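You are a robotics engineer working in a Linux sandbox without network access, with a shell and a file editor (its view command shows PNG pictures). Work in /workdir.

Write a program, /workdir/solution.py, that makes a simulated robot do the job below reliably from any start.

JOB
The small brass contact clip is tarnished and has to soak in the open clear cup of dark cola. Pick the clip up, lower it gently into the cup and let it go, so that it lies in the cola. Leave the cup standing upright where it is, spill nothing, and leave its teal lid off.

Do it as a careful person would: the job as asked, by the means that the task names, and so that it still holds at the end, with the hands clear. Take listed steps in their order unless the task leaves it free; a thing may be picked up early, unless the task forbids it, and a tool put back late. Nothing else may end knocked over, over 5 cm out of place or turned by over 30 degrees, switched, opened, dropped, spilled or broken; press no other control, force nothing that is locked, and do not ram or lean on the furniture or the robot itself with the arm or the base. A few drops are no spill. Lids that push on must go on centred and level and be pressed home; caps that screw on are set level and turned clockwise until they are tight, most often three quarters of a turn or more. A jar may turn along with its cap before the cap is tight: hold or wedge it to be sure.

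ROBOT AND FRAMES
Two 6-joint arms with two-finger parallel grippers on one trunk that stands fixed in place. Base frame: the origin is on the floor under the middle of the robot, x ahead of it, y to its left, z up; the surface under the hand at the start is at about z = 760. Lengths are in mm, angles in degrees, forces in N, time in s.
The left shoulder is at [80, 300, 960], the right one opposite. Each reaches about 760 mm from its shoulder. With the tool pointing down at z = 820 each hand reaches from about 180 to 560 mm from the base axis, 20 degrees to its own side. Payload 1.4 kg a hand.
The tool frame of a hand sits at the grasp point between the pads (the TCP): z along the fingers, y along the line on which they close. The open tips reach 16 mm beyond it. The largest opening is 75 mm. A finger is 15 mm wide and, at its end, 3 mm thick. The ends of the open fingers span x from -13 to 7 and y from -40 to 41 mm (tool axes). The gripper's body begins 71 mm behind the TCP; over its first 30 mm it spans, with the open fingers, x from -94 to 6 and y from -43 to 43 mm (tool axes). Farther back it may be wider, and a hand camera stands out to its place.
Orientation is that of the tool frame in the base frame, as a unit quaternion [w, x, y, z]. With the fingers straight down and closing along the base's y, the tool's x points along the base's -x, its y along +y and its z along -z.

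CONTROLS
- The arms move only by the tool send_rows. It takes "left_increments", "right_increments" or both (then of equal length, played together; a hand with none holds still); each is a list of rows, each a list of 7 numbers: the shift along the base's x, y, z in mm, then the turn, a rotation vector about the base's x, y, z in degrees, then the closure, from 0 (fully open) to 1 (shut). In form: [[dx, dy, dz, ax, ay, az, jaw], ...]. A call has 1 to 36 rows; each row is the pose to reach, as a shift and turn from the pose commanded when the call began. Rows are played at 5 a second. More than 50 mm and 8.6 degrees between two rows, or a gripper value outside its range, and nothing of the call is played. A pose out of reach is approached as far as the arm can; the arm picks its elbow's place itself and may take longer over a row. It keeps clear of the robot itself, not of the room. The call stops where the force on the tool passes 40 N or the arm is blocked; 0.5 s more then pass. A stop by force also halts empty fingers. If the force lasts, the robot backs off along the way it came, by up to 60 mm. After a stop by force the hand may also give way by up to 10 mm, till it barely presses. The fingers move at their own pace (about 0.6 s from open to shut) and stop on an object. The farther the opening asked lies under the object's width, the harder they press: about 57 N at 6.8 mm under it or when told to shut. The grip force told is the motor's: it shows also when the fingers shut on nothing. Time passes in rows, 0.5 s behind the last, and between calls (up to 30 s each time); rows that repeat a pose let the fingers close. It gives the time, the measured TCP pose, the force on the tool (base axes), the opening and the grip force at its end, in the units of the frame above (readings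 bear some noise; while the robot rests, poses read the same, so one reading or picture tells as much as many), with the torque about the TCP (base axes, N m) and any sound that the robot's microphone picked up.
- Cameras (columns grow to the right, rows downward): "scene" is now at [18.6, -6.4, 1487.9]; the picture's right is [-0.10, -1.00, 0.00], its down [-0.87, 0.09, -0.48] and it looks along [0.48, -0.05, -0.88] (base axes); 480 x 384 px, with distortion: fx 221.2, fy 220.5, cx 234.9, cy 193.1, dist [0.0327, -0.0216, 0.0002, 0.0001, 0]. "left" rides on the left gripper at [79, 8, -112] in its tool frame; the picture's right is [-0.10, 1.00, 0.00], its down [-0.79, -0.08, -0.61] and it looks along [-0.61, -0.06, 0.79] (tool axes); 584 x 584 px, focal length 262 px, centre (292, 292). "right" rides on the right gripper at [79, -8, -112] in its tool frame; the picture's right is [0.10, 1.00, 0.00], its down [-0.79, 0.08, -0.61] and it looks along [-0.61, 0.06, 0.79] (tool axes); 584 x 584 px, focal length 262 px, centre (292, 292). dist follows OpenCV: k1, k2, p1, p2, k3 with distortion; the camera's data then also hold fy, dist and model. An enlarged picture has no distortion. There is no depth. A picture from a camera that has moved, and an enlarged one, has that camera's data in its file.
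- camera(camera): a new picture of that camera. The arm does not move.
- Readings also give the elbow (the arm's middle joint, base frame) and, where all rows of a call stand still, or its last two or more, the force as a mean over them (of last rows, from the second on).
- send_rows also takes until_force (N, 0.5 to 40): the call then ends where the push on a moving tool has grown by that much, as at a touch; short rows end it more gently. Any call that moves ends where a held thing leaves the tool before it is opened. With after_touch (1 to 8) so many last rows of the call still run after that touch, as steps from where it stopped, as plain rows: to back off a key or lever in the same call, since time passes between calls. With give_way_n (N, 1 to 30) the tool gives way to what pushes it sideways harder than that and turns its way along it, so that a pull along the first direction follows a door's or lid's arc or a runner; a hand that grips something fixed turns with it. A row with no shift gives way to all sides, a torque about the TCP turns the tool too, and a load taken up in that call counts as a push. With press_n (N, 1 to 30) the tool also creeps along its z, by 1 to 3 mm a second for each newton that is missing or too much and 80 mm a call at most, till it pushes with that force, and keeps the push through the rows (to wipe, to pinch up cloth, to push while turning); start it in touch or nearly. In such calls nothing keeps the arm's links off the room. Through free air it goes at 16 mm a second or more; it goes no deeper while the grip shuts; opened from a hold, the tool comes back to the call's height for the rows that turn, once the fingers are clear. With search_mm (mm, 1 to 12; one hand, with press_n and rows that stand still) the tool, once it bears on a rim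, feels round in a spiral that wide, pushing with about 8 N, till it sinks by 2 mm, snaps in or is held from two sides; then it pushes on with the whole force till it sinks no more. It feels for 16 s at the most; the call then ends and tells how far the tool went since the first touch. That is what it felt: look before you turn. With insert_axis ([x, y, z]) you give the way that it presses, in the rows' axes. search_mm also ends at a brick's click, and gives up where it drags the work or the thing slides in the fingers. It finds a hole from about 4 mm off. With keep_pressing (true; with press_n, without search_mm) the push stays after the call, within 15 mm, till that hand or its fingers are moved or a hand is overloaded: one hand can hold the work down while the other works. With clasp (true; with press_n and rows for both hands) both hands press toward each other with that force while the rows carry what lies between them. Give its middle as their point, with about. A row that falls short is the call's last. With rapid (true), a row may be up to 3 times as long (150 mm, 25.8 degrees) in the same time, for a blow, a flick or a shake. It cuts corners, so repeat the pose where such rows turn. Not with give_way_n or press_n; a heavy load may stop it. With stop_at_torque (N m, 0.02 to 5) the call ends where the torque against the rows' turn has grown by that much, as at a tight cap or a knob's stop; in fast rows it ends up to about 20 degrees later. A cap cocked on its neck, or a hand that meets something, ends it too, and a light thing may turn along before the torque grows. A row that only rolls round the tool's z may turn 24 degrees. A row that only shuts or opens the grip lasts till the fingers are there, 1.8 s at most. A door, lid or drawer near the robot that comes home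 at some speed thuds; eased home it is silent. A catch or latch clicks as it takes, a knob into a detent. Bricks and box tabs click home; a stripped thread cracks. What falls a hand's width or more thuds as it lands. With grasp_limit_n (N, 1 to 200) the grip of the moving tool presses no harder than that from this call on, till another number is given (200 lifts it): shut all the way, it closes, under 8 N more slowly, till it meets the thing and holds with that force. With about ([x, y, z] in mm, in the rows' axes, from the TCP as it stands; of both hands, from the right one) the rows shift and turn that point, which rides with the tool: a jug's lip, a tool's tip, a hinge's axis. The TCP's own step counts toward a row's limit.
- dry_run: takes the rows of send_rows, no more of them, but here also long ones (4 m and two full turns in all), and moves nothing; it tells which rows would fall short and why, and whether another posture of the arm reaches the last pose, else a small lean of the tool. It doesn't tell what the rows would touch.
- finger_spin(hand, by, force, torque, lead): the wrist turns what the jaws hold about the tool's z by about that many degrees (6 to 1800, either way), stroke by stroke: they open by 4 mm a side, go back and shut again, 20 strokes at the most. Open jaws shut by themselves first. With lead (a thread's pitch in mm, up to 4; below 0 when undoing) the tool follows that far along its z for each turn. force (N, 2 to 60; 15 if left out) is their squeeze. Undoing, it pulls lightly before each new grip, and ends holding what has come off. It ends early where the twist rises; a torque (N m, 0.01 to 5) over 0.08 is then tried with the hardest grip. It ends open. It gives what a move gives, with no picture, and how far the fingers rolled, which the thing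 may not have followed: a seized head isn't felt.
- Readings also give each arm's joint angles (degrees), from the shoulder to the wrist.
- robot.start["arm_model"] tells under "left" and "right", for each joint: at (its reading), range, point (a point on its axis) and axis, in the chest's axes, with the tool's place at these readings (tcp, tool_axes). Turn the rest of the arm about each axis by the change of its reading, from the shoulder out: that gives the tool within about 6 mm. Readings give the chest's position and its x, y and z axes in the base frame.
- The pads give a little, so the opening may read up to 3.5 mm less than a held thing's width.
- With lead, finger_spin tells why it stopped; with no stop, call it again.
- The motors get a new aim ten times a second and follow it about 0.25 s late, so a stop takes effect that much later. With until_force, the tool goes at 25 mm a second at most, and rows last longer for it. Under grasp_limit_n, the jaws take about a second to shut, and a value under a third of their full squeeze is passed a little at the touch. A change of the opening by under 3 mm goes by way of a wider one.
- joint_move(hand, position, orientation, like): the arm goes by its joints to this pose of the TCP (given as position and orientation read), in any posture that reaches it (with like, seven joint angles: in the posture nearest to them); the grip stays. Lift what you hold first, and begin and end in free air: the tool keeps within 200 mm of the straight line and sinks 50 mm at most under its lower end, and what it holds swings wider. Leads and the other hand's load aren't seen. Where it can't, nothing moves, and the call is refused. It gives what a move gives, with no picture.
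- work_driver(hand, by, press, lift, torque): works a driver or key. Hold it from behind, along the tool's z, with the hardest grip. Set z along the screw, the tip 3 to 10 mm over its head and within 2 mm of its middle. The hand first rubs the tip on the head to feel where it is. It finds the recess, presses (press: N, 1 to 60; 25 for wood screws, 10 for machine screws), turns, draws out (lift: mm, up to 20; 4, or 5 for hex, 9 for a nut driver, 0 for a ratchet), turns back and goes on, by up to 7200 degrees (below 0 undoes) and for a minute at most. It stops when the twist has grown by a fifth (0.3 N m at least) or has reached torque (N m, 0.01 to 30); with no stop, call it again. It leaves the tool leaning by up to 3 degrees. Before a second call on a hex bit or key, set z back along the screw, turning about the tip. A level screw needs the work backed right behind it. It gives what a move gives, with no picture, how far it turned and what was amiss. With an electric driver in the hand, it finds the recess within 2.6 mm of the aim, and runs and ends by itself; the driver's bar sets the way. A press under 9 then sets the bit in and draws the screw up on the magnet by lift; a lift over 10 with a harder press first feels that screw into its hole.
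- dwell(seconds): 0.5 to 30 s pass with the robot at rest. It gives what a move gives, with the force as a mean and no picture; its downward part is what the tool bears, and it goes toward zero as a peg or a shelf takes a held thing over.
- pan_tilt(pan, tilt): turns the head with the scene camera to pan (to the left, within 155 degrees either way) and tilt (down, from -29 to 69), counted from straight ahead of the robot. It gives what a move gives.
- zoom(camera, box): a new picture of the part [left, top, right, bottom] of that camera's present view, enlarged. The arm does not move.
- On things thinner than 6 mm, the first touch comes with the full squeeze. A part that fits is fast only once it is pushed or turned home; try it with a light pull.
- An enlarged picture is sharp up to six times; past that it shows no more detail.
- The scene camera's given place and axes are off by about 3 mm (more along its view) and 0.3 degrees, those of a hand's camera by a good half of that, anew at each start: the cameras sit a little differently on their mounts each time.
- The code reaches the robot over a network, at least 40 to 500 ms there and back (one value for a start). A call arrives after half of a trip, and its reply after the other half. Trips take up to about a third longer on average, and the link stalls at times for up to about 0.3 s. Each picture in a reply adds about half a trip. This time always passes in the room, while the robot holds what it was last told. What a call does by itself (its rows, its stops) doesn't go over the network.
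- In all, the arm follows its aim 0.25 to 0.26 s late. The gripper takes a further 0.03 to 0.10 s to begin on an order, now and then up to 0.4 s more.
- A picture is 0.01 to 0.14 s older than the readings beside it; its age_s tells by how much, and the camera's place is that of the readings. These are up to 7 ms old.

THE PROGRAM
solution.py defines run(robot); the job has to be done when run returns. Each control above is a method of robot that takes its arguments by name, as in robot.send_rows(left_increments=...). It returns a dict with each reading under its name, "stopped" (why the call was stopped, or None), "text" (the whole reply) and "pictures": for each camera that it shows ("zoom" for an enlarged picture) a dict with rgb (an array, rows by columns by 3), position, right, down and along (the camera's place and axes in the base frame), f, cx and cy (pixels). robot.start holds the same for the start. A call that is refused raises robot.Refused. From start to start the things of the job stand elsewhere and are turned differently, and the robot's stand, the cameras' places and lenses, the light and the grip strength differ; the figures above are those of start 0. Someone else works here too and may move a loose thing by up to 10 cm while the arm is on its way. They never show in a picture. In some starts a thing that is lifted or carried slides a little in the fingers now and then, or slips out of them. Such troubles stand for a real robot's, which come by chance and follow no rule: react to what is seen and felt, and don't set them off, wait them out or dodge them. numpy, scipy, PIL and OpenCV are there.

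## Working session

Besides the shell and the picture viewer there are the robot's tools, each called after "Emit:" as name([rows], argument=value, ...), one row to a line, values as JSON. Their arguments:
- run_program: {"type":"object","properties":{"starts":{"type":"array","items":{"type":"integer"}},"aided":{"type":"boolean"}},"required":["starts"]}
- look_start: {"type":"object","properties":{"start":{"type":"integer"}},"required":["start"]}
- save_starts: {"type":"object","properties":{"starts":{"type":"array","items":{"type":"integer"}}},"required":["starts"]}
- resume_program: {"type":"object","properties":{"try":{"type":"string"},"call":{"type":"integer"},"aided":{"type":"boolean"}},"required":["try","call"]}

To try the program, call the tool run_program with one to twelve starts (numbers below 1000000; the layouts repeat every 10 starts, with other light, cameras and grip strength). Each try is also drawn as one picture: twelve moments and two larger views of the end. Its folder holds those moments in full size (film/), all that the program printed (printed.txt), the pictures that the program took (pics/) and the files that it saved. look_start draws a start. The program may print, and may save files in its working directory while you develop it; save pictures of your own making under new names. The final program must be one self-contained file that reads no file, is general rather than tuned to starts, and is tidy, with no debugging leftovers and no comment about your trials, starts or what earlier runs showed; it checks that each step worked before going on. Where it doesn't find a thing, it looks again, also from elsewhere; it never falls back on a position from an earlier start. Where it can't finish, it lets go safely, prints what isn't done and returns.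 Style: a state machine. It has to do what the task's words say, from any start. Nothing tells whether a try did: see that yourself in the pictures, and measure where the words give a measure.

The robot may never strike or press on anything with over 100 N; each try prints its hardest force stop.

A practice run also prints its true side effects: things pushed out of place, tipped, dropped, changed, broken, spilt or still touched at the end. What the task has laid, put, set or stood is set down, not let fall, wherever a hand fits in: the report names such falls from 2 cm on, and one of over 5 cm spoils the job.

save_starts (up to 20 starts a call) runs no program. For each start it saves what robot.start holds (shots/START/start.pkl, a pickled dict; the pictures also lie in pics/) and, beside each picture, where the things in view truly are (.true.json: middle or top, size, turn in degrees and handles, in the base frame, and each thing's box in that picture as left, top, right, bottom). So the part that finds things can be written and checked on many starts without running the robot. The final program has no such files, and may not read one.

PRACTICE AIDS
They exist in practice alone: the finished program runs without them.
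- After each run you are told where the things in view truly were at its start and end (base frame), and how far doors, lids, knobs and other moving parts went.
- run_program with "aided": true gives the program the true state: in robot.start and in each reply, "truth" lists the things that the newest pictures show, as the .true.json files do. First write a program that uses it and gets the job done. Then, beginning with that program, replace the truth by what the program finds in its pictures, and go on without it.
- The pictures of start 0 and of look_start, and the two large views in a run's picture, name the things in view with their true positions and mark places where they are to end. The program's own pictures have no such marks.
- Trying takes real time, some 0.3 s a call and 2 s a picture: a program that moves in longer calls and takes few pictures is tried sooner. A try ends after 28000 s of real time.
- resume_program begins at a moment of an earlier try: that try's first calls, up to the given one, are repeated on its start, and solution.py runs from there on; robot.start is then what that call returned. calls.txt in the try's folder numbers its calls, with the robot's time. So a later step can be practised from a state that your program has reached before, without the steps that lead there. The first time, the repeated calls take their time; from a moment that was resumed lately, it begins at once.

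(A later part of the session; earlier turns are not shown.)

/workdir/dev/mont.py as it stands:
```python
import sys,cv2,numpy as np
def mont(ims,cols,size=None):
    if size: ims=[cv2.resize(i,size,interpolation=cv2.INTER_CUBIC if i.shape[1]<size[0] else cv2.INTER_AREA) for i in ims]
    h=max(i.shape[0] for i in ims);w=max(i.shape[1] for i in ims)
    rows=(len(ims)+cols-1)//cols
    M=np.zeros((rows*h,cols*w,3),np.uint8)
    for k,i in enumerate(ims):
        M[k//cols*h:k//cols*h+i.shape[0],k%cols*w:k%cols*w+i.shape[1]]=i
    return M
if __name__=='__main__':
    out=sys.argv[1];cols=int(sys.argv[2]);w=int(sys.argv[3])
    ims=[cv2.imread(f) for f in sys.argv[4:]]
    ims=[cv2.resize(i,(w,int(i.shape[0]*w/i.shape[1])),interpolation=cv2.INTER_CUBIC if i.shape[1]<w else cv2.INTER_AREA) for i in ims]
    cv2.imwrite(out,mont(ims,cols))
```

View /workdir/dev/m1.png

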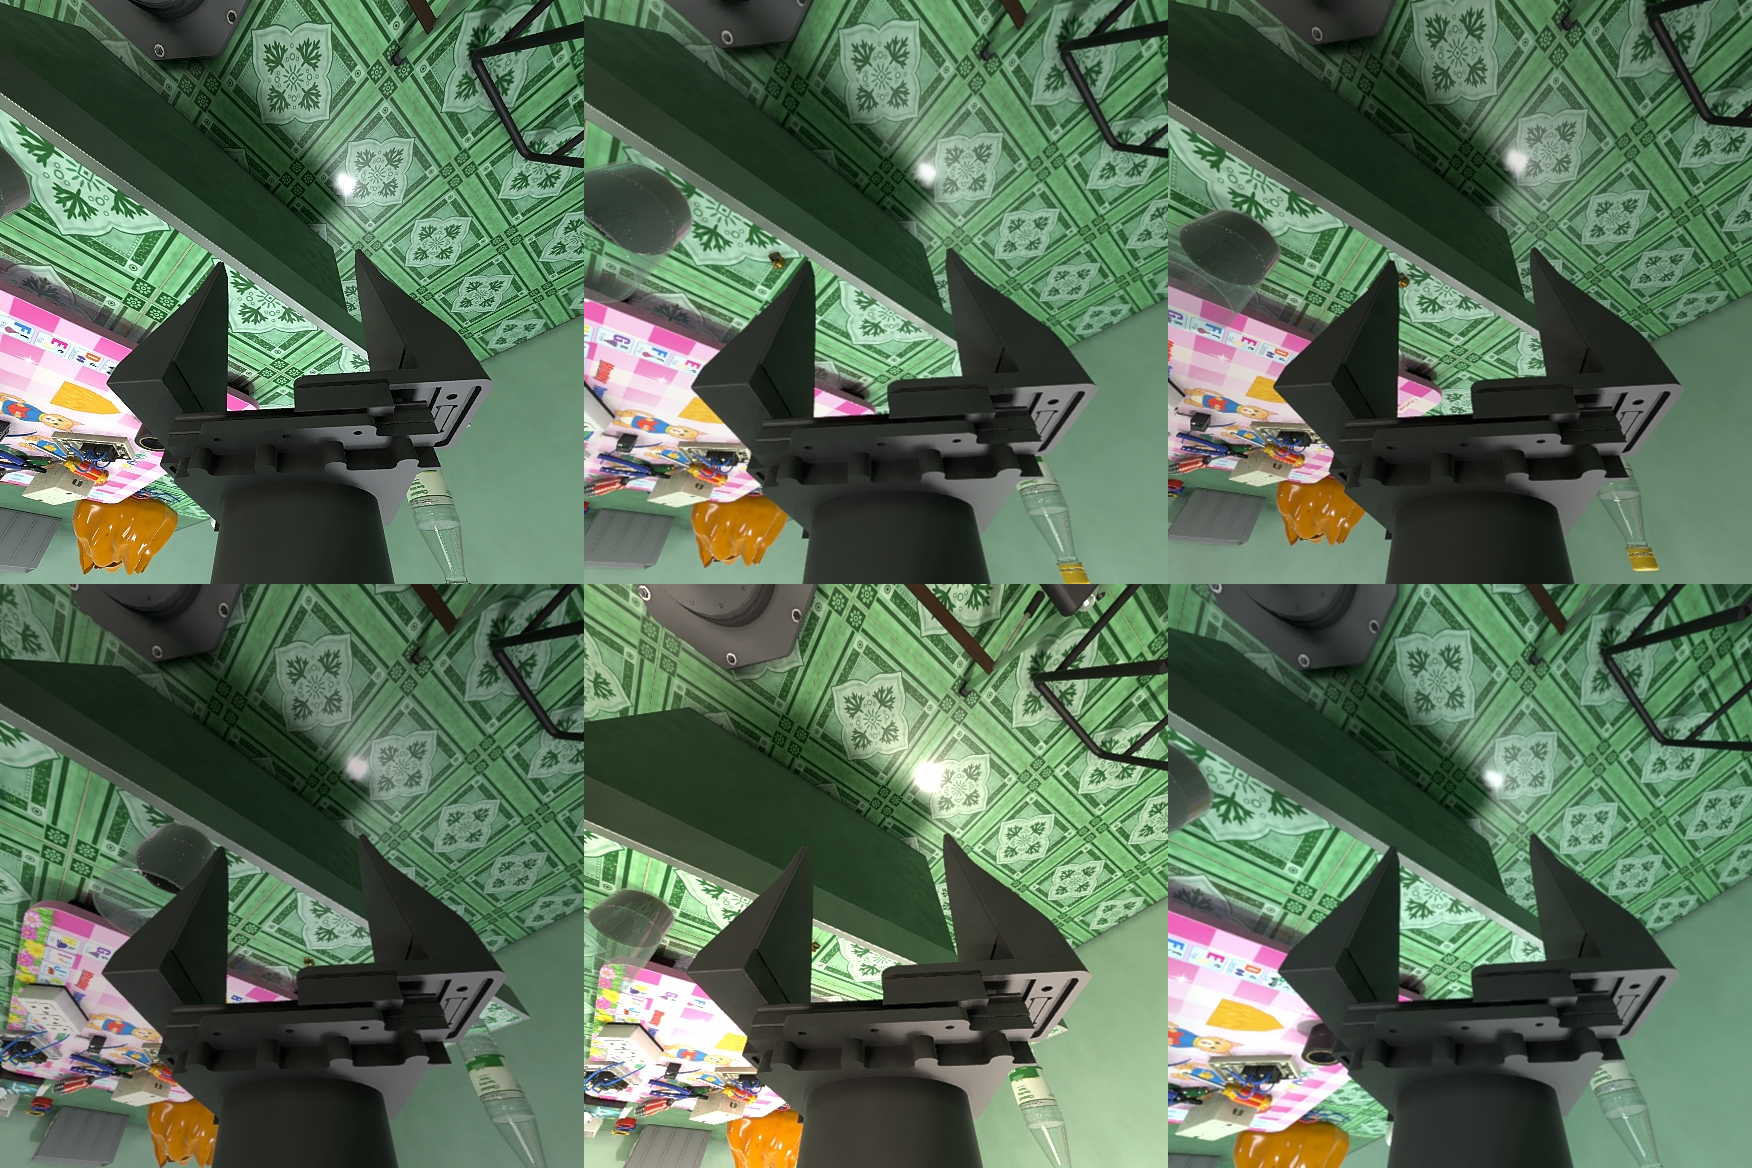

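View /workdir/dev/m2.png

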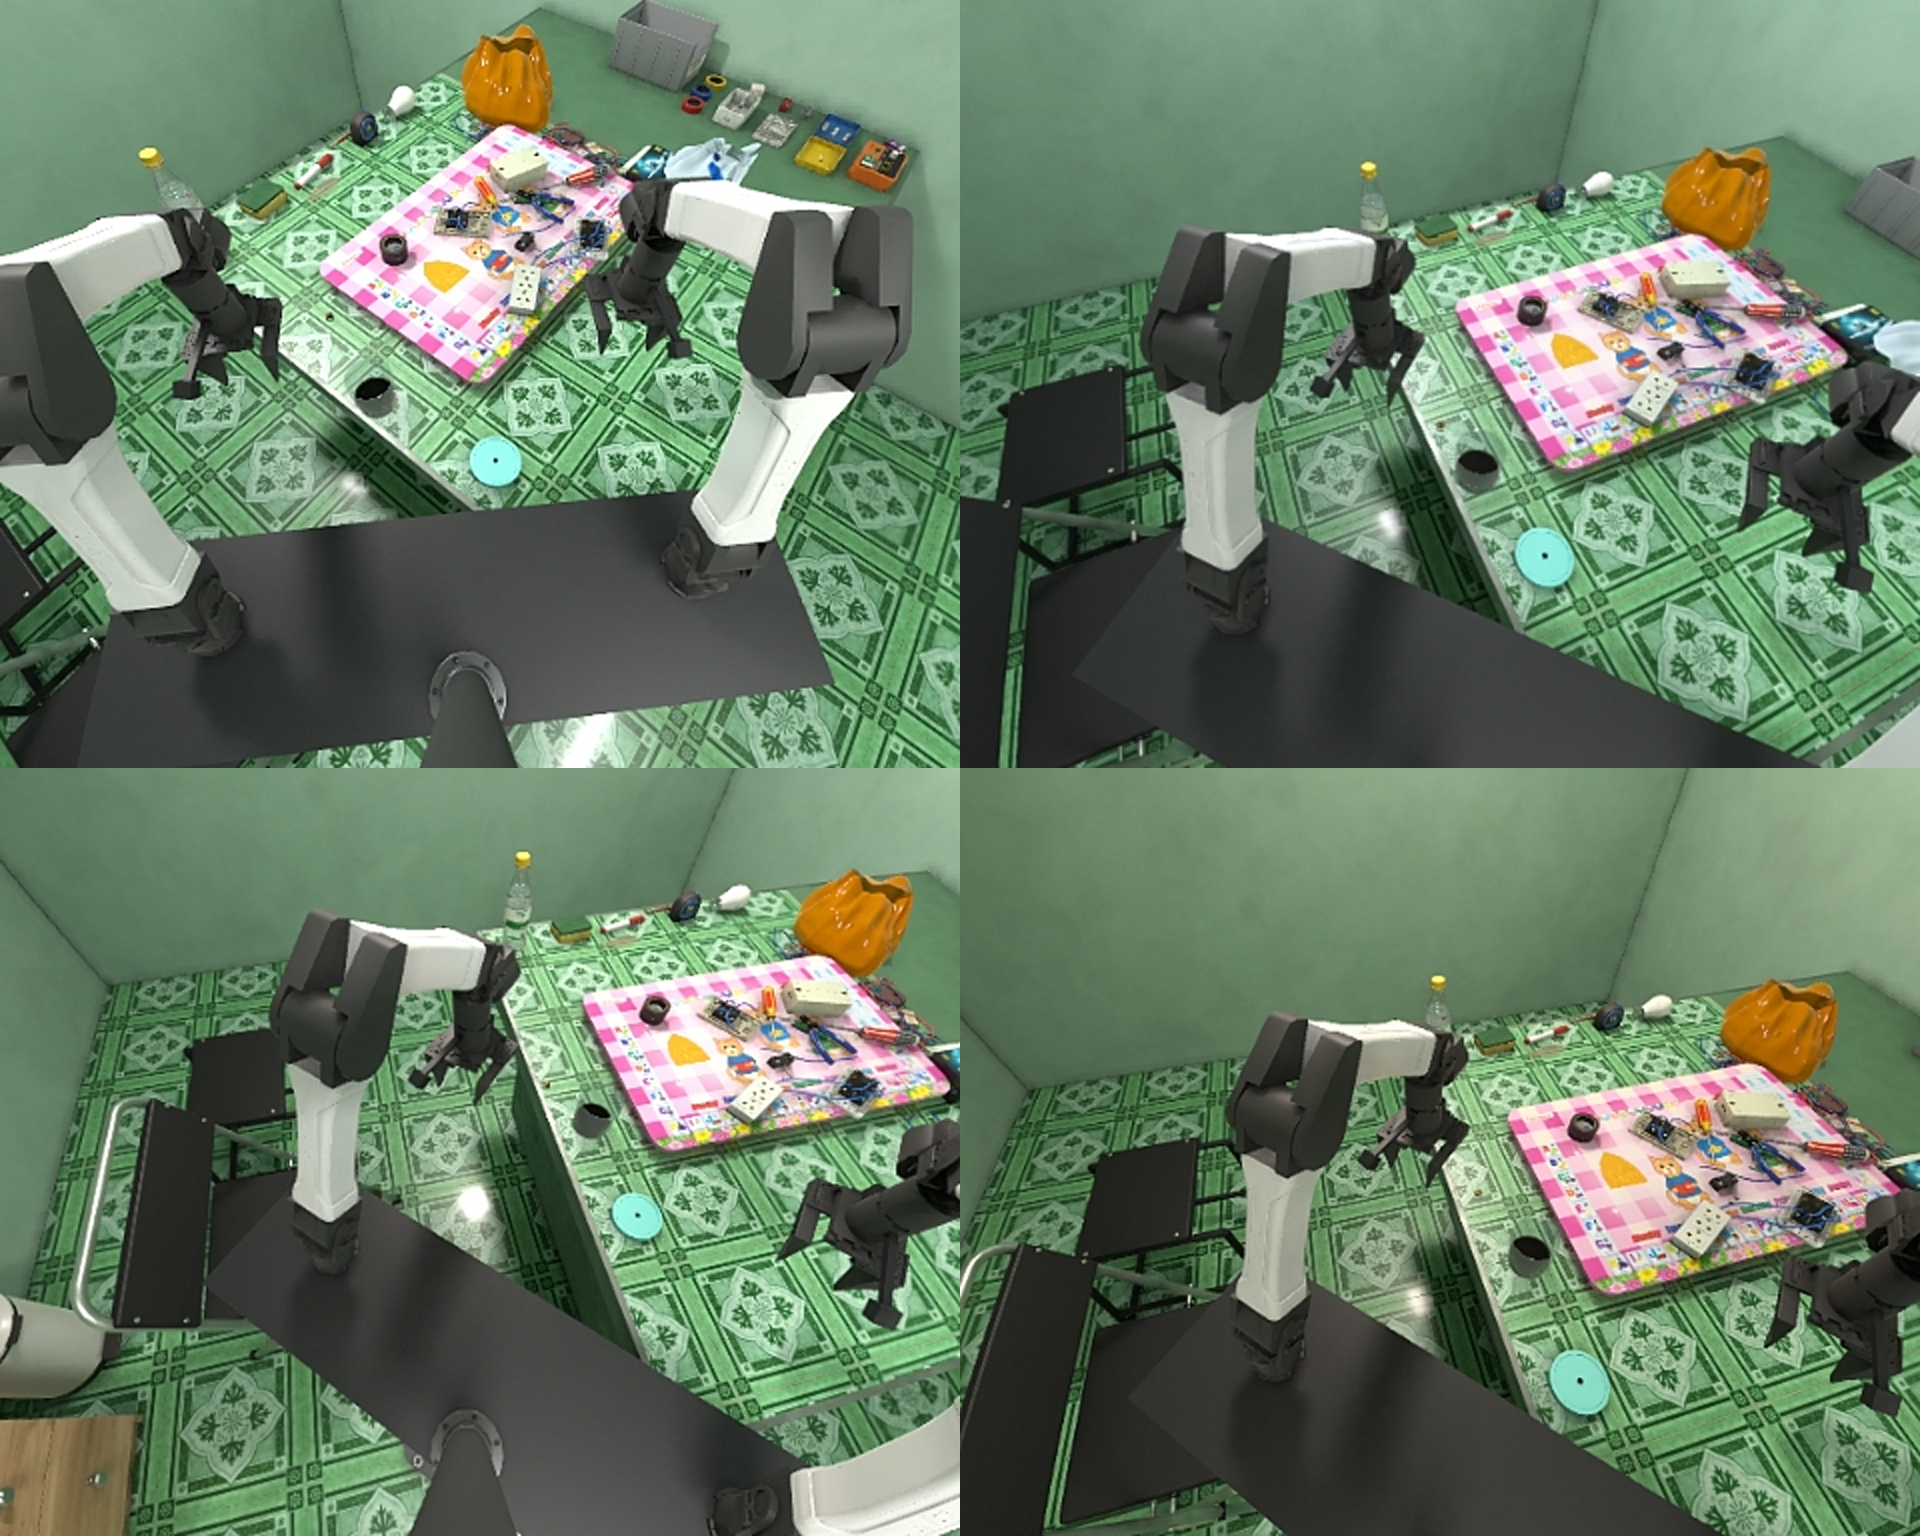

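```bash
cd /workdir; cat > solution.py <<'E'
import numpy as np, pickle
def proj(p,X):
    d=np.array(X,float)-p['position']
    x,y,z=d@p['right'],d@p['down'],d@p['along']
    x/=z;y/=z
    k=p.get('dist',[0,0,0,0,0]); r2=x*x+y*y; s=1+k[0]*r2+k[1]*r2*r2
    return np.array([p['cx']+p['f']*x*s,p['cy']+p.get('fy',p['f'])*y*s])
def run(robot):
    print(robot.start.get('truth'))
    r=robot.pan_tilt(pan=12,tilt=55)
    print(r['text']); print(r.keys())
    r=robot.camera(camera='scene')
    p=r['pictures']['scene']
    print(r['text'])
    for X,h in [((599,216,765),40),((398,121,804),40),((400,300,940),50),((400,-300,940),50),((599,216,765),10)]:
        u,v=proj(p,X)
        z=robot.zoom(camera='scene',box=[int(u-h),int(v-h),int(u+h),int(v+h)])
        q=z['pictures']['zoom']
        print({k:(v if k!='rgb' else v.shape) for k,v in q.items()})
        print(z['text'])
        print(z.get('truth'))
    z=robot.zoom(camera='left',box=[200,300,300,400])
    q=z['pictures']['zoom']
    print({k:(v if k!='rgb' else v.shape) for k,v in q.items()})
    r=robot.send_rows(left_increments=[[0,0,0,0,0,0,1]]*5,right_increments=[[0,0,0,0,0,0,1]]*5)
    print(r['text']); print(r['pictures'].keys())
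    for X,h in [((400,300,940),50),((400,-300,940),50)]:
        u,v=proj(p,X)
        z=robot.zoom(camera='scene',box=[int(u-h),int(v-h),int(u+h),int(v+h)])
E
```

```text
(no output)
```

Emit:
run_program(starts=[0], aided=true)

```text
start 0: the program ran to its end; ended at 6 s after 11 calls; force stops 0; side effects: none; picture: runs/003_start0/film.png
truly, at the start (base frame, mm): brass contact clip middle [599.0, 216.0, 765.0], turned 88.0 degrees; drinking cup middle [398.0, 121.0, 804.0], turned -64.0 degrees; triple socket middle [595.0, -177.0, 808.0], turned -17.0 degrees; socket lead middle [672.0, -286.0, 811.0]; cup lid middle [262.0, -78.0, 767.0], turned -45.0 degrees; socket lead middle [689.0, -255.0, 814.0]; switch module middle [705.0, -336.0, 811.0], turned -14.0 degrees; switch plate middle [730.0, -343.0, 803.0], turned -14.0 degrees; socket module middle [728.0, -198.0, 805.0], turned -40.0 degrees; twin socket module middle [743.0, -346.0, 812.0], turned -14.0 degrees; insulating tape roll middle [722.0, 77.0, 821.0], turned -5.0 degrees; wire offcut middle [782.0, -250.0, 798.0]; insulating tape roll middle [722.0, 77.0, 804.0], turned -45.0 degrees; lap table middle [778.0, -141.0, 778.0], turned -45.0 degrees; nipper pliers middle [828.0, -249.0, 809.0], turned -33.0 degrees; silver-side wire tail middle [769.0, -70.0, 823.0]
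truly, at the end (base frame, mm): brass contact clip middle [599.0, 216.0, 765.0], turned 88.0 degrees; drinking cup middle [398.0, 121.0, 804.0], turned -64.0 degrees; triple socket middle [595.0, -177.0, 808.0], turned -17.0 degrees; socket lead middle [672.0, -286.0, 811.0]; cup lid middle [262.0, -78.0, 767.0], turned -45.0 degrees; socket lead middle [689.0, -255.0, 814.0]; short screw middle [691.0, -220.0, 798.0], turned -135.0 degrees; switch module middle [705.0, -336.0, 811.0], turned -14.0 degrees; jumper wire middle [717.0, -366.0, 824.0]; long screw middle [712.0, -221.0, 798.0], turned -51.0 degrees; switch plate middle [730.0, -343.0, 803.0], turned -14.0 degrees; socket module middle [728.0, -198.0, 805.0], turned -40.0 degrees; twin socket module middle [743.0, -346.0, 812.0], turned -14.0 degrees; insulating tape roll middle [722.0, 77.0, 821.0], turned -5.0 degrees; wire offcut middle [782.0, -250.0, 798.0]; insulating tape roll middle [722.0, 77.0, 804.0], turned -45.0 degrees
14.0], 'yaw': -14.0, 'tilt': 0, 'foot_top_z': [796.0, 810.0]}, {'name': 'socket module', 'centre': [728.0, -198.0, 805.0], 'size': [45.0, 22.0, 19.0], 'yaw': -40.0, 'tilt': 0, 'foot_top_z': [796.0, 815.0]}, {'name': 'twin socket module', 'centre': [743.0, -346.0, 812.0], 'size': [45.0, 48.0, 15.0], 'yaw': -14.0, 'tilt': 0, 'foot_top_z': [804.0, 819.0]}, {'name': 'insulating tape roll', 'centre': [722.0, 77.0, 821.0], 'size': [57.0, 57.0, 17.0], 'yaw': -5.0, 'tilt': 0, 'foot_top_z': [813.0, 830.0]}, {'name': 'wire offcut', 'centre': [782.0, -250.0, 798.0], 'corners': [[750.0, -154.0, 798.0], [750.0, -154.0, 798.0], [836.0, -336.0, 798.0], [836.0, -336.0, 798.0]], 'top_z': 798.0}, {'name': 'insulating tape roll', 'centre': [722.0, 77.0, 804.0], 'size': [57.0, 57.0, 17.0], 'yaw':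 -45.0, 'tilt': 0, 'foot_top_z': [796.0, 813.0]}, {'name': 'lap table', 'centre': [778.0, -141.0, 778.0], 'size': [660.0, 440.0, 36.0], 'yaw': -45.0, 'tilt': 0, 'foot_top_z': [760.0, 796.0]}, {'name': 'nipper pliers', 'centre': [828.0, -249.0, 809.0], 'size': [45.0, 127.0, 8.0], 'yaw': -33.0, 'tilt': 6, 'foot_top_z': [798.0, 819.0]}, {'name': 'silver-side wire tail', 'centre': [769.0, -70.0, 823.0], 'corners': [[771.0, -61.0, 831.0], [754.0, -80.0, 820.0], [753.0, -88.0, 816.0], [785.0, -67.0, 815.0]], 'top_z': 831.0}]
{'position': array([318.2, 306.4, 996.7]), 'right': array([ 0.1095,  0.994 , -0.0075]), 'down': array([ 0.7853, -0.0819,  0.6136]), 'along': array([ 0.6093, -0.0731, -0.7896]), 'f': 1527.7, 'cx': 537.3, 'cy': -46.7, 'age_s': 0.016, 'rgb': (584, 584, 3)}
time: 5.5
left_position: [397.5, 296.9, 885.3]
left_orientation: [0.001, 0.006, 1.0, -0.003]
left_wrist_force: [-0.1, -0.1, -0.1]
left_mean force: [0.8, -0.14, -0.1]
left_torque: [0.03, 0.0, 0.02]
left_width: 0.0
left_grasp_force: 43.4
left_joint angles: [0.3, 26.7, 0.0, 93.2, 59.9, 89.6, -0.3]
left_elbow: [196.7, 299.7, 1197.3]
right_position: [397.2, -302.6, 884.4]
right_orientation: [0.001, 0.0, 1.0, -0.003]
right_wrist_force: [-0.2, 0.0, -0.4]
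right_mean force: [-0.1, -0.08, 0.19]
right_torque: [-0.01, 0.0, 0.03]
right_width: 0.0
right_grasp_force: 40.0
right_joint angles: [-0.2, 26.7, 0.0, 93.3, 59.8, 90.4, -0.2]
right_elbow: [196.5, -301.5, 1197.1]
left joints allow a turn about the tool's z of: [120.0, -120.0]
right joints allow a turn about the tool's z of: [120.0, -120.0]
chest position: [0.1, -0.1, 960.0]
chest axes: [[1.0, 0.0, 0.0], [0.0, 1.0, 0.0], [0.0, 0.0, 1.0]]
head pan, tilt: [12.0, 55.1]
dict_keys([])
```

```bash
cd /workdir; ls runs/003_start0 runs/003_start0/*/; cat runs/003_start0/calls.txt; cut -c1-400 runs/003_start0/printed.txt | head -90; python3 dev/mont.py dev/m1.png 3 600 runs/003_start0/pics/*zoom.png
```

```text
runs/003_start0:
calls.txt
film
film.png
pics
printed.txt
solution.py

runs/003_start0/film/:
00_0s.png
01_0s.png
02_0s.png
03_2s.png
04_2s.png
05_2s.png
06_2s.png
07_2s.png
08_2s.png
09_6s.png
10_6s.png
11_6s.png

runs/003_start0/pics/:
000_left.json
000_left.png
000_right.json
000_right.png
000_scene.json
000_scene.png
002_scene.json
002_scene.png
003_zoom.json
003_zoom.png
004_zoom.json
004_zoom.png
005_zoom.json
005_zoom.png
006_zoom.json
006_zoom.png
007_zoom.json
007_zoom.png
008_zoom.json
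008_zoom.png
010_zoom.json
010_zoom.png
011_zoom.json
011_zoom.png
1 1.3 s pan_tilt
2 1.5 s camera
3 1.8 s zoom
4 2.1 s zoom
5 2.4 s zoom
6 2.7 s zoom
7 3.0 s zoom
8 3.3 s zoom
9 5.5 s send_rows
10 5.8 s zoom
11 6.1 s zoom
[{'name': 'brass contact clip', 'centre': [599.0, 216.0, 765.0], 'size': [12.0, 14.0, 10.0], 'yaw': 88.0, 'tilt': 0, 'foot_top_z': [760.0, 769.0]}, {'name': 'drinking cup', 'centre': [398.0, 121.0, 804.0], 'size': [82.0, 80.0, 88.0], 'yaw': -64.0, 'tilt': 0, 'foot_top_z': [760.0, 848.0]}, {'name': 'triple socket', 'centre': [595.0, -177.0, 808.0], 'size': [110.0, 50.0, 24.0], 'yaw': -17.0, 'tilt':
time: 1.3
left_position: [397.5, 296.8, 885.3]
left_orientation: [0.001, 0.006, 1.0, -0.003]
left_wrist_force: [-0.2, -0.3, 0.3]
left_torque: [0.02, 0.02, 0.02]
left_width: 75.0
left_grasp_force: 0.0
left_joint angles: [0.4, 26.7, 0.0, 93.2, 59.9, 89.6, -0.3]
left_elbow: [196.7, 299.7, 1197.3]
right_position: [397.2, -302.8, 884.4]
right_orientation: [0.001, 0.0, 1.0, -0.003]
right_wrist_force: [0.8, -0.1, 0.1]
right_torque: [-0.03, -0.01, 0.0]
right_width: 75.0
right_grasp_force: 0.0
right_joint angles: [-0.3, 26.7, 0.0, 93.3, 59.8, 90.4, -0.2]
right_elbow: [196.5, -301.5, 1197.1]
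chest position: [0.1, -0.1, 960.0]
chest axes: [[1.0, 0.0, 0.0], [0.0, 1.0, 0.0], [0.0, 0.0, 1.0]]
head pan, tilt: [11.9, 55.1]
dict_keys(['stopped', 'text', 'time', 'left_position', 'left_orientation', 'left_wrist_force', 'left_torque', 'left_width', 'left_grasp_force', 'left_joint angles', 'left_elbow', 'right_position', 'right_orientation', 'right_wrist_force', 'right_torque', 'right_width', 'right_grasp_force', 'right_joint angles', 'right_elbow', 'chest position', 'chest axes', 'head pan, tilt', 'truth', 'pictures'])
taken
{'position': array([  24.5,   14.9, 1495.5]), 'right': array([ 0.2071, -0.9783,  0.    ]), 'down': array([-0.802 , -0.1697, -0.5728]), 'along': array([ 0.5603,  0.1186, -0.8197]), 'f': 1060.5, 'cx': 330.2, 'cy': 278.7, 'age_s': 0.02, 'rgb': (384, 480, 3)}
4.79 times; it has an f, cx and cy of its own
[{'name': 'brass contact clip', 'centre': [599.0, 216.0, 765.0], 'size': [12.0, 14.0, 10.0], 'yaw': 88.0, 'tilt': 0, 'foot_top_z': [760.0, 769.0]}, {'name': 'drinking cup', 'centre': [398.0, 121.0, 804.0], 'size': [82.0, 80.0, 88.0], 'yaw': -64.0, 'tilt': 0, 'foot_top_z': [760.0, 848.0]}, {'name': 'triple socket', 'centre': [595.0, -177.0, 808.0], 'size': [110.0, 50.0, 24.0], 'yaw': -17.0, 'tilt':
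{'position': array([  24.5,   14.9, 1495.5]), 'right': array([ 0.2071, -0.9783,  0.    ]), 'down': array([-0.802 , -0.1697, -0.5728]), 'along': array([ 0.5603,  0.1186, -0.8197]), 'f': 1061.6, 'cx': 277.7, 'cy': 86.9, 'age_s': 0.042, 'rgb': (384, 480, 3)}
4.80 times; it has an f, cx and cy of its own
[{'name': 'brass contact clip', 'centre': [599.0, 216.0, 765.0], 'size': [12.0, 14.0, 10.0], 'yaw': 88.0, 'tilt': 0, 'foot_top_z': [760.0, 769.0]}, {'name': 'drinking cup', 'centre': [398.0, 121.0, 804.0], 'size': [82.0, 80.0, 88.0], 'yaw': -64.0, 'tilt': 0, 'foot_top_z': [760.0, 848.0]}, {'name': 'triple socket', 'centre': [595.0, -177.0, 808.0], 'size': [110.0, 50.0, 24.0], 'yaw': -17.0, 'tilt':
{'position': array([  24.5,   14.9, 1495.5]), 'right': array([ 0.2071, -0.9783,  0.    ]), 'down': array([-0.802 , -0.1697, -0.5728]), 'along': array([ 0.5603,  0.1186, -0.8197]), 'f': 848.7, 'cx': 483.4, 'cy': 230.5, 'age_s': 0.023, 'rgb': (384, 480, 3)}
3.84 times; it has an f, cx and cy of its own
[{'name': 'brass contact clip', 'centre': [599.0, 216.0, 765.0], 'size': [12.0, 14.0, 10.0], 'yaw': 88.0, 'tilt': 0, 'foot_top_z': [760.0, 769.0]}, {'name': 'drinking cup', 'centre': [398.0, 121.0, 804.0], 'size': [82.0, 80.0, 88.0], 'yaw': -64.0, 'tilt': 0, 'foot_top_z': [760.0, 848.0]}, {'name': 'triple socket', 'centre': [595.0, -177.0, 808.0], 'size': [110.0, 50.0, 24.0], 'yaw': -17.0, 'tilt':
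{'position': array([  24.5,   14.9, 1495.5]), 'right': array([ 0.2071, -0.9783,  0.    ]), 'down': array([-0.802 , -0.1697, -0.5728]), 'along': array([ 0.5603,  0.1186, -0.8197]), 'f': 852.3, 'cx': -282.7, 'cy': 96.5, 'age_s': 0.014, 'rgb': (384, 480, 3)}
3.85 times; it has an f, cx and cy of its own
[{'name': 'brass contact clip', 'centre': [599.0, 216.0, 765.0], 'size': [12.0, 14.0, 10.0], 'yaw': 88.0, 'tilt': 0, 'foot_top_z': [760.0, 769.0]}, {'name': 'drinking cup', 'centre': [398.0, 121.0, 804.0], 'size': [82.0, 80.0, 88.0], 'yaw': -64.0, 'tilt': 0, 'foot_top_z': [760.0, 848.0]}, {'name': 'triple socket', 'centre': [595.0, -177.0, 808.0], 'size': [110.0, 50.0, 24.0], 'yaw': -17.0, 'tilt':
{'position': array([  24.5,   14.9, 1495.5]), 'right': array([ 0.2071, -0.9783,  0.    ]), 'down': array([-0.802 , -0.1697, -0.5728]), 'along': array([ 0.5603,  0.1186, -0.8197]), 'f': 3329.8, 'cx': 524.7, 'cy': 465.2, 'age_s': 0.039, 'rgb': (384, 480, 3)}
15.05 times; it has an f, cx and cy of its own
[{'name': 'brass contact clip', 'centre': [599.0, 216.0, 765.0], 'size': [12.0, 14.0, 10.0], 'yaw': 88.0, 'tilt': 0, 'foot_top_z': [760.0, 769.0]}, {'name': 'drinking cup', 'centre': [398.0, 121.0, 804.0], 'size': [82.0, 80.0, 88.0], 'yaw': -64.0, 'tilt': 0, 'foot_top_z': [760.0, 848.0]}, {'name': 'triple socket', 'centre': [595.0, -177.0, 808.0], 'size': [110.0, 50.0, 24.0], 'yaw': -17.0, 'tilt':
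{'position': array([318.2, 306.4, 996.7]), 'right': array([ 0.1095,  0.994 , -0.0075]), 'down': array([ 0.7853, -0.0819,  0.6136]), 'along': array([ 0.6093, -0.0731, -0.7896]), 'f': 1527.7, 'cx': 537.3, 'cy': -46.7, 'age_s': 0.016, 'rgb': (584, 584, 3)}
time: 5.5
left_position: [397.5, 296.9, 885.3]
left_orientation: [0.001, 0.006, 1.0, -0.003]
left_wrist_force: [-0.1, -0.1, -0.1]
left_mean force: [0.8, -0.14, -0.1]
left_torque: [0.03, 0.0, 0.02]
left_width: 0.0
left_grasp_force: 43.4
left_joint angles: [0.3, 26.7, 0.0, 93.2, 59.9, 89.6, -0.3]
left_elbow: [196.7, 299.7, 1197.3]
right_position: [397.2, -302.6, 884.4]
right_orientation: [0.001, 0.0, 1.0, -0.003]
right_wrist_force: [-0.2, 0.0, -0.4]
right_mean force: [-0.1, -0.08, 0.19]
right_torque: [-0.01, 0.0, 0.03]
right_width: 0.0
right_grasp_force: 40.0
right_joint angles: [-0.2, 26.7, 0.0, 93.3, 59.8, 90.4, -0.2]
right_elbow: [196.5, -301.5, 1197.1]
left joints allow a turn about the tool's z of: [120.0, -120.0]
right joints allow a turn about the tool's z of: [120.0, -120.0]
chest position: [0.1, -0.1, 960.0]
chest axes: [[1.0, 0.0, 0.0], [0.0, 1.0, 0.0], [0.0, 0.0, 1.0]]
head pan, tilt: [12.0, 55.1]
dict_keys([])
```

View /workdir/dev/m1.png

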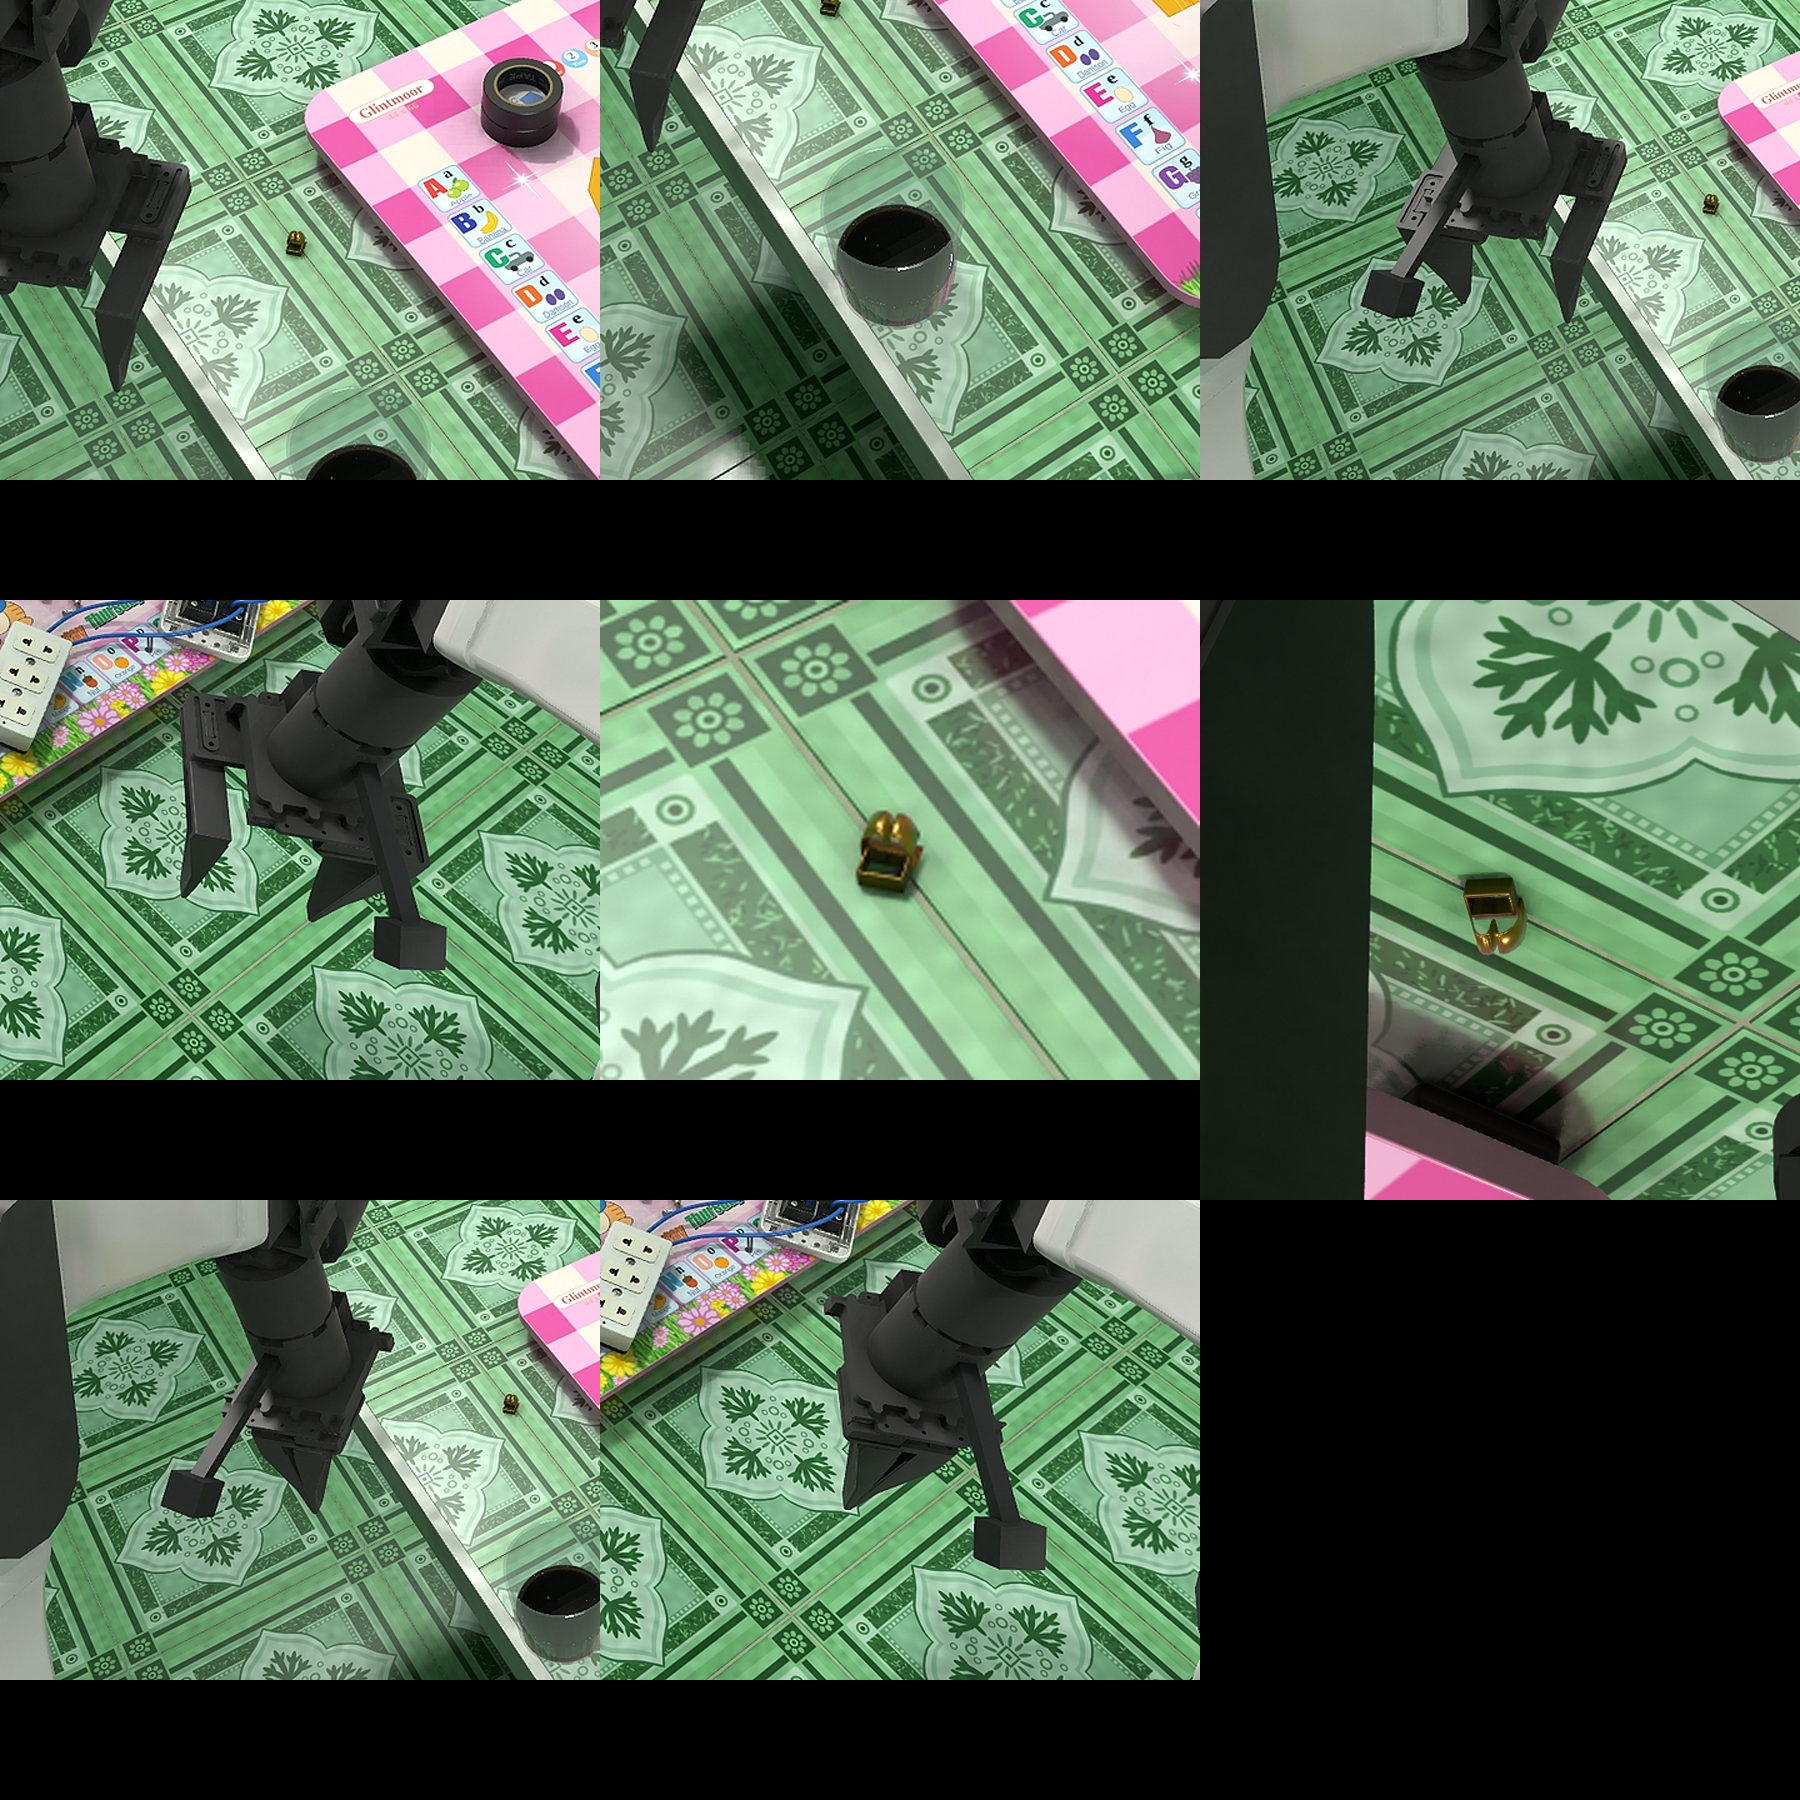

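```bash
cd /workdir; cat > dev/lib0.py <<'E'
import numpy as np, pickle, cv2
from scipy.spatial.transform import Rotation as Rot
np.set_printoptions(precision=2,suppress=True,linewidth=160)
def proj(p,X):
    d=np.array(X,float)-p['position']
    x,y,z=d@p['right'],d@p['down'],d@p['along']
    x=x/z;y=y/z
    k=p.get('dist',[0,0,0,0,0]); r2=x*x+y*y; s=1+k[0]*r2+k[1]*r2*r2
    return np.stack([p['cx']+p['f']*x*s,p['cy']+p.get('fy',p['f'])*y*s],-1)
def qR(q): return Rot.from_quat([q[1],q[2],q[3],q[0]])
DOWN=Rot.from_matrix(np.diag([-1.,1,-1]))
def rv(x,y,z): return Rot.from_rotvec([x,y,z],degrees=True)
class Arm:
    def __init__(s,robot,hand):
        s.r=robot;s.h=hand;s.last=robot.start;s.jaw=0
    @property
    def p(s): return np.array(s.last[s.h+'_position'])
    @property
    def R(s): return qR(s.last[s.h+'_orientation'])
    def go(s,p=None,R=None,jaw=None,step=30,turn=6,hold=1,**kw):
        d=np.zeros(3) if p is None else np.array(p,float)-s.p
        w=np.zeros(3) if R is None else (R*s.R.inv()).as_rotvec(degrees=True)
        if jaw is not None: s.jaw=jaw
        n=int(max(1,np.ceil(np.linalg.norm(d)/step),np.ceil(np.linalg.norm(w)/turn)))
        n=min(n,36-hold)
        rows=[[*(d*min(k,n)/n),*(w*min(k,n)/n),s.jaw] for k in range(1,n+1+hold)]
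        s.last=s.r.send_rows(**{s.h+'_increments':[[float(x) for x in r] for r in rows]},**kw)
        if s.last['stopped']: print('STOPPED',s.last['stopped'])
        return s.last
    def show(s,tag=''):
        l=s.last;h=s.h
        print(tag,'t',l['time'],'p',s.p,'rot',(s.R*DOWN.inv()).as_rotvec(degrees=True),'F',l[h+'_wrist_force'],'w',l[h+'_width'],l[h+'_grasp_force'],'q',l[h+'_joint angles'])
def zoom_at(robot,p,cam,X,h):
    u,v=proj(p,X); H,W=p['rgb'].shape[:2]; hw=h*W/H
    u=np.clip(u,hw,W-hw);v=np.clip(v,h,H-h)
    return robot.zoom(camera=cam,box=[float(u-hw),float(v-h),float(u+hw),float(v+h)])['pictures']['zoom']
E
cat dev/lib0.py - > solution.py <<'E'
def run(robot):
    A=Arm(robot,'left')
    robot.pan_tilt(pan=12,tilt=50)
    p=robot.camera(camera='scene')['pictures']['scene']
    A.go([400,250,1050],jaw=1-9/75); A.show()
    out=[]
    base=rv(-80,0,0)*DOWN
    for roll in [-90,-45,0,45,90]:
        R=base*rv(0,0,roll)
        A.go([400,80,1100],R);A.go([400,80,1100],R);A.show(roll)
        z=zoom_at(robot,p,'scene',A.p+A.R.apply([-20,0,-40]),40)
        out.append((A.p,A.R.as_matrix(),z))
    c=robot.camera(camera='left')['pictures']['left']
    out.append((A.p,A.R.as_matrix(),c))
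    z=zoom_at(robot,c,'left',A.p,60)
    out.append((A.p,A.R.as_matrix(),z))
    pickle.dump(out,open('grip.pkl','wb'))
E
```

```text
(no output)
```

Emit:
run_program(starts=[0])

```text
start 0: the program ran to its end; ended at 21 s after 20 calls; force stops 0; side effects: none; picture: runs/004_start0/film.png
truly, at the start (base frame, mm): brass contact clip middle [599.0, 216.0, 765.0], turned 88.0 degrees; drinking cup middle [398.0, 121.0, 804.0], turned -64.0 degrees; triple socket middle [595.0, -177.0, 808.0], turned -17.0 degrees; socket lead middle [672.0, -286.0, 811.0]; cup lid middle [262.0, -78.0, 767.0], turned -45.0 degrees; socket lead middle [689.0, -255.0, 814.0]; switch module middle [705.0, -336.0, 811.0], turned -14.0 degrees; switch plate middle [730.0, -343.0, 803.0], turned -14.0 degrees; socket module middle [728.0, -198.0, 805.0], turned -40.0 degrees; twin socket module middle [743.0, -346.0, 812.0], turned -14.0 degrees; insulating tape roll middle [722.0, 77.0, 821.0], turned -5.0 degrees; wire offcut middle [782.0, -250.0, 798.0]; insulating tape roll middle [722.0, 77.0, 804.0], turned -45.0 degrees; lap table middle [778.0, -141.0, 778.0], turned -45.0 degrees; nipper pliers middle [828.0, -249.0, 809.0], turned -33.0 degrees; silver-side wire tail middle [769.0, -70.0, 823.0]
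truly, at the end (base frame, mm): drinking cup middle [398.0, 121.0, 804.0], turned -64.0 degrees; triple socket middle [595.0, -177.0, 808.0], turned -17.0 degrees; socket lead middle [672.0, -286.0, 811.0]; cup lid middle [262.0, -78.0, 767.0], turned -45.0 degrees; socket lead middle [689.0, -255.0, 814.0]; switch module middle [705.0, -336.0, 811.0], turned -14.0 degrees; switch plate middle [730.0, -343.0, 803.0], turned -14.0 degrees; socket module middle [728.0, -198.0, 805.0], turned -40.0 degrees; twin socket module middle [743.0, -346.0, 812.0], turned -14.0 degrees; wire offcut middle [782.0, -250.0, 798.0]; lap table middle [778.0, -141.0, 778.0], turned -45.0 degrees; insulating tape roll middle [722.0, 77.0, 821.0], turned -5.0 degrees; nipper pliers middle [828.0, -249.0, 809.0], turned -33.0 degrees; insulating tape roll middle [722.0, 77.0, 804.0], turned -45.0 degrees
 t 3.3 p [ 398.9  263.1 1010.7] rot [-0.46 -1.03 -0.8 ] F [-2.6, 1.0, -0.4] w 8.1 0.1 q [5.4, 25.6, 0.0, 65.9, 87.5, 89.6, 4.6]
-90 t 5.1 p [ 398.2  261.6 1008.9] rot [-1.15 -0.34 -0.11] F [0.4, -0.3, 1.3] w 8.1 0.0 q [5.3, 26.0, 0.0, 65.9, 87.8, 89.0, 5.2]
-45 t 7.5 p [ 396.7  257.3 1007.6] rot [-2.64  0.23  0.8 ] F [-3.4, -0.2, -1.6] w 8.1 0.0 q [5.2, 26.0, 0.0, 66.3, 87.6, 87.4, 6.0]
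0 t 12.4 p [ 399.5   79.3 1100.8] rot [-80.34   0.     0.37] F [3.1, 2.0, 0.4] w 8.1 0.0 q [8.4, 14.8, 0.0, 96.1, 27.7, 13.0, 42.4]
45 t 16.4 p [ 399.4   79.7 1100.5] rot [-75.59 -31.43 -37.54] F [4.8, 1.0, 0.7] w 8.1 0.1 q [9.5, 11.7, 0.0, 92.9, 32.7, 13.6, -1.7]
90 t 20.4 p [ 401.4   80.2 1100.1] rot [-61.43 -62.39 -73.97] F [2.5, -0.4, 0.3] w 8.1 0.1 q [10.6, 4.1, 0.0, 99.8, 28.8, 14.8, -42.4]
```

```bash
cd /workdir; ls runs/004_start0 runs/004_start0/pics; python3 dev/mont.py dev/m1.png 3 640 $(ls runs/004_start0/pics/*zoom.png | tail -4) $(ls runs/004_start0/pics/*left.png | tail -1)
```

```text
runs/004_start0:
calls.txt
film
film.png
grip.pkl
pics
printed.txt
solution.py

runs/004_start0/pics:
000_left.json
000_left.png
000_right.json
000_right.png
000_scene.json
000_scene.png
002_scene.json
002_scene.png
006_zoom.json
006_zoom.png
010_zoom.json
010_zoom.png
013_zoom.json
013_zoom.png
017_zoom.json
017_zoom.png
021_zoom.json
021_zoom.png
022_left.json
022_left.png
023_zoom.json
023_zoom.png
```

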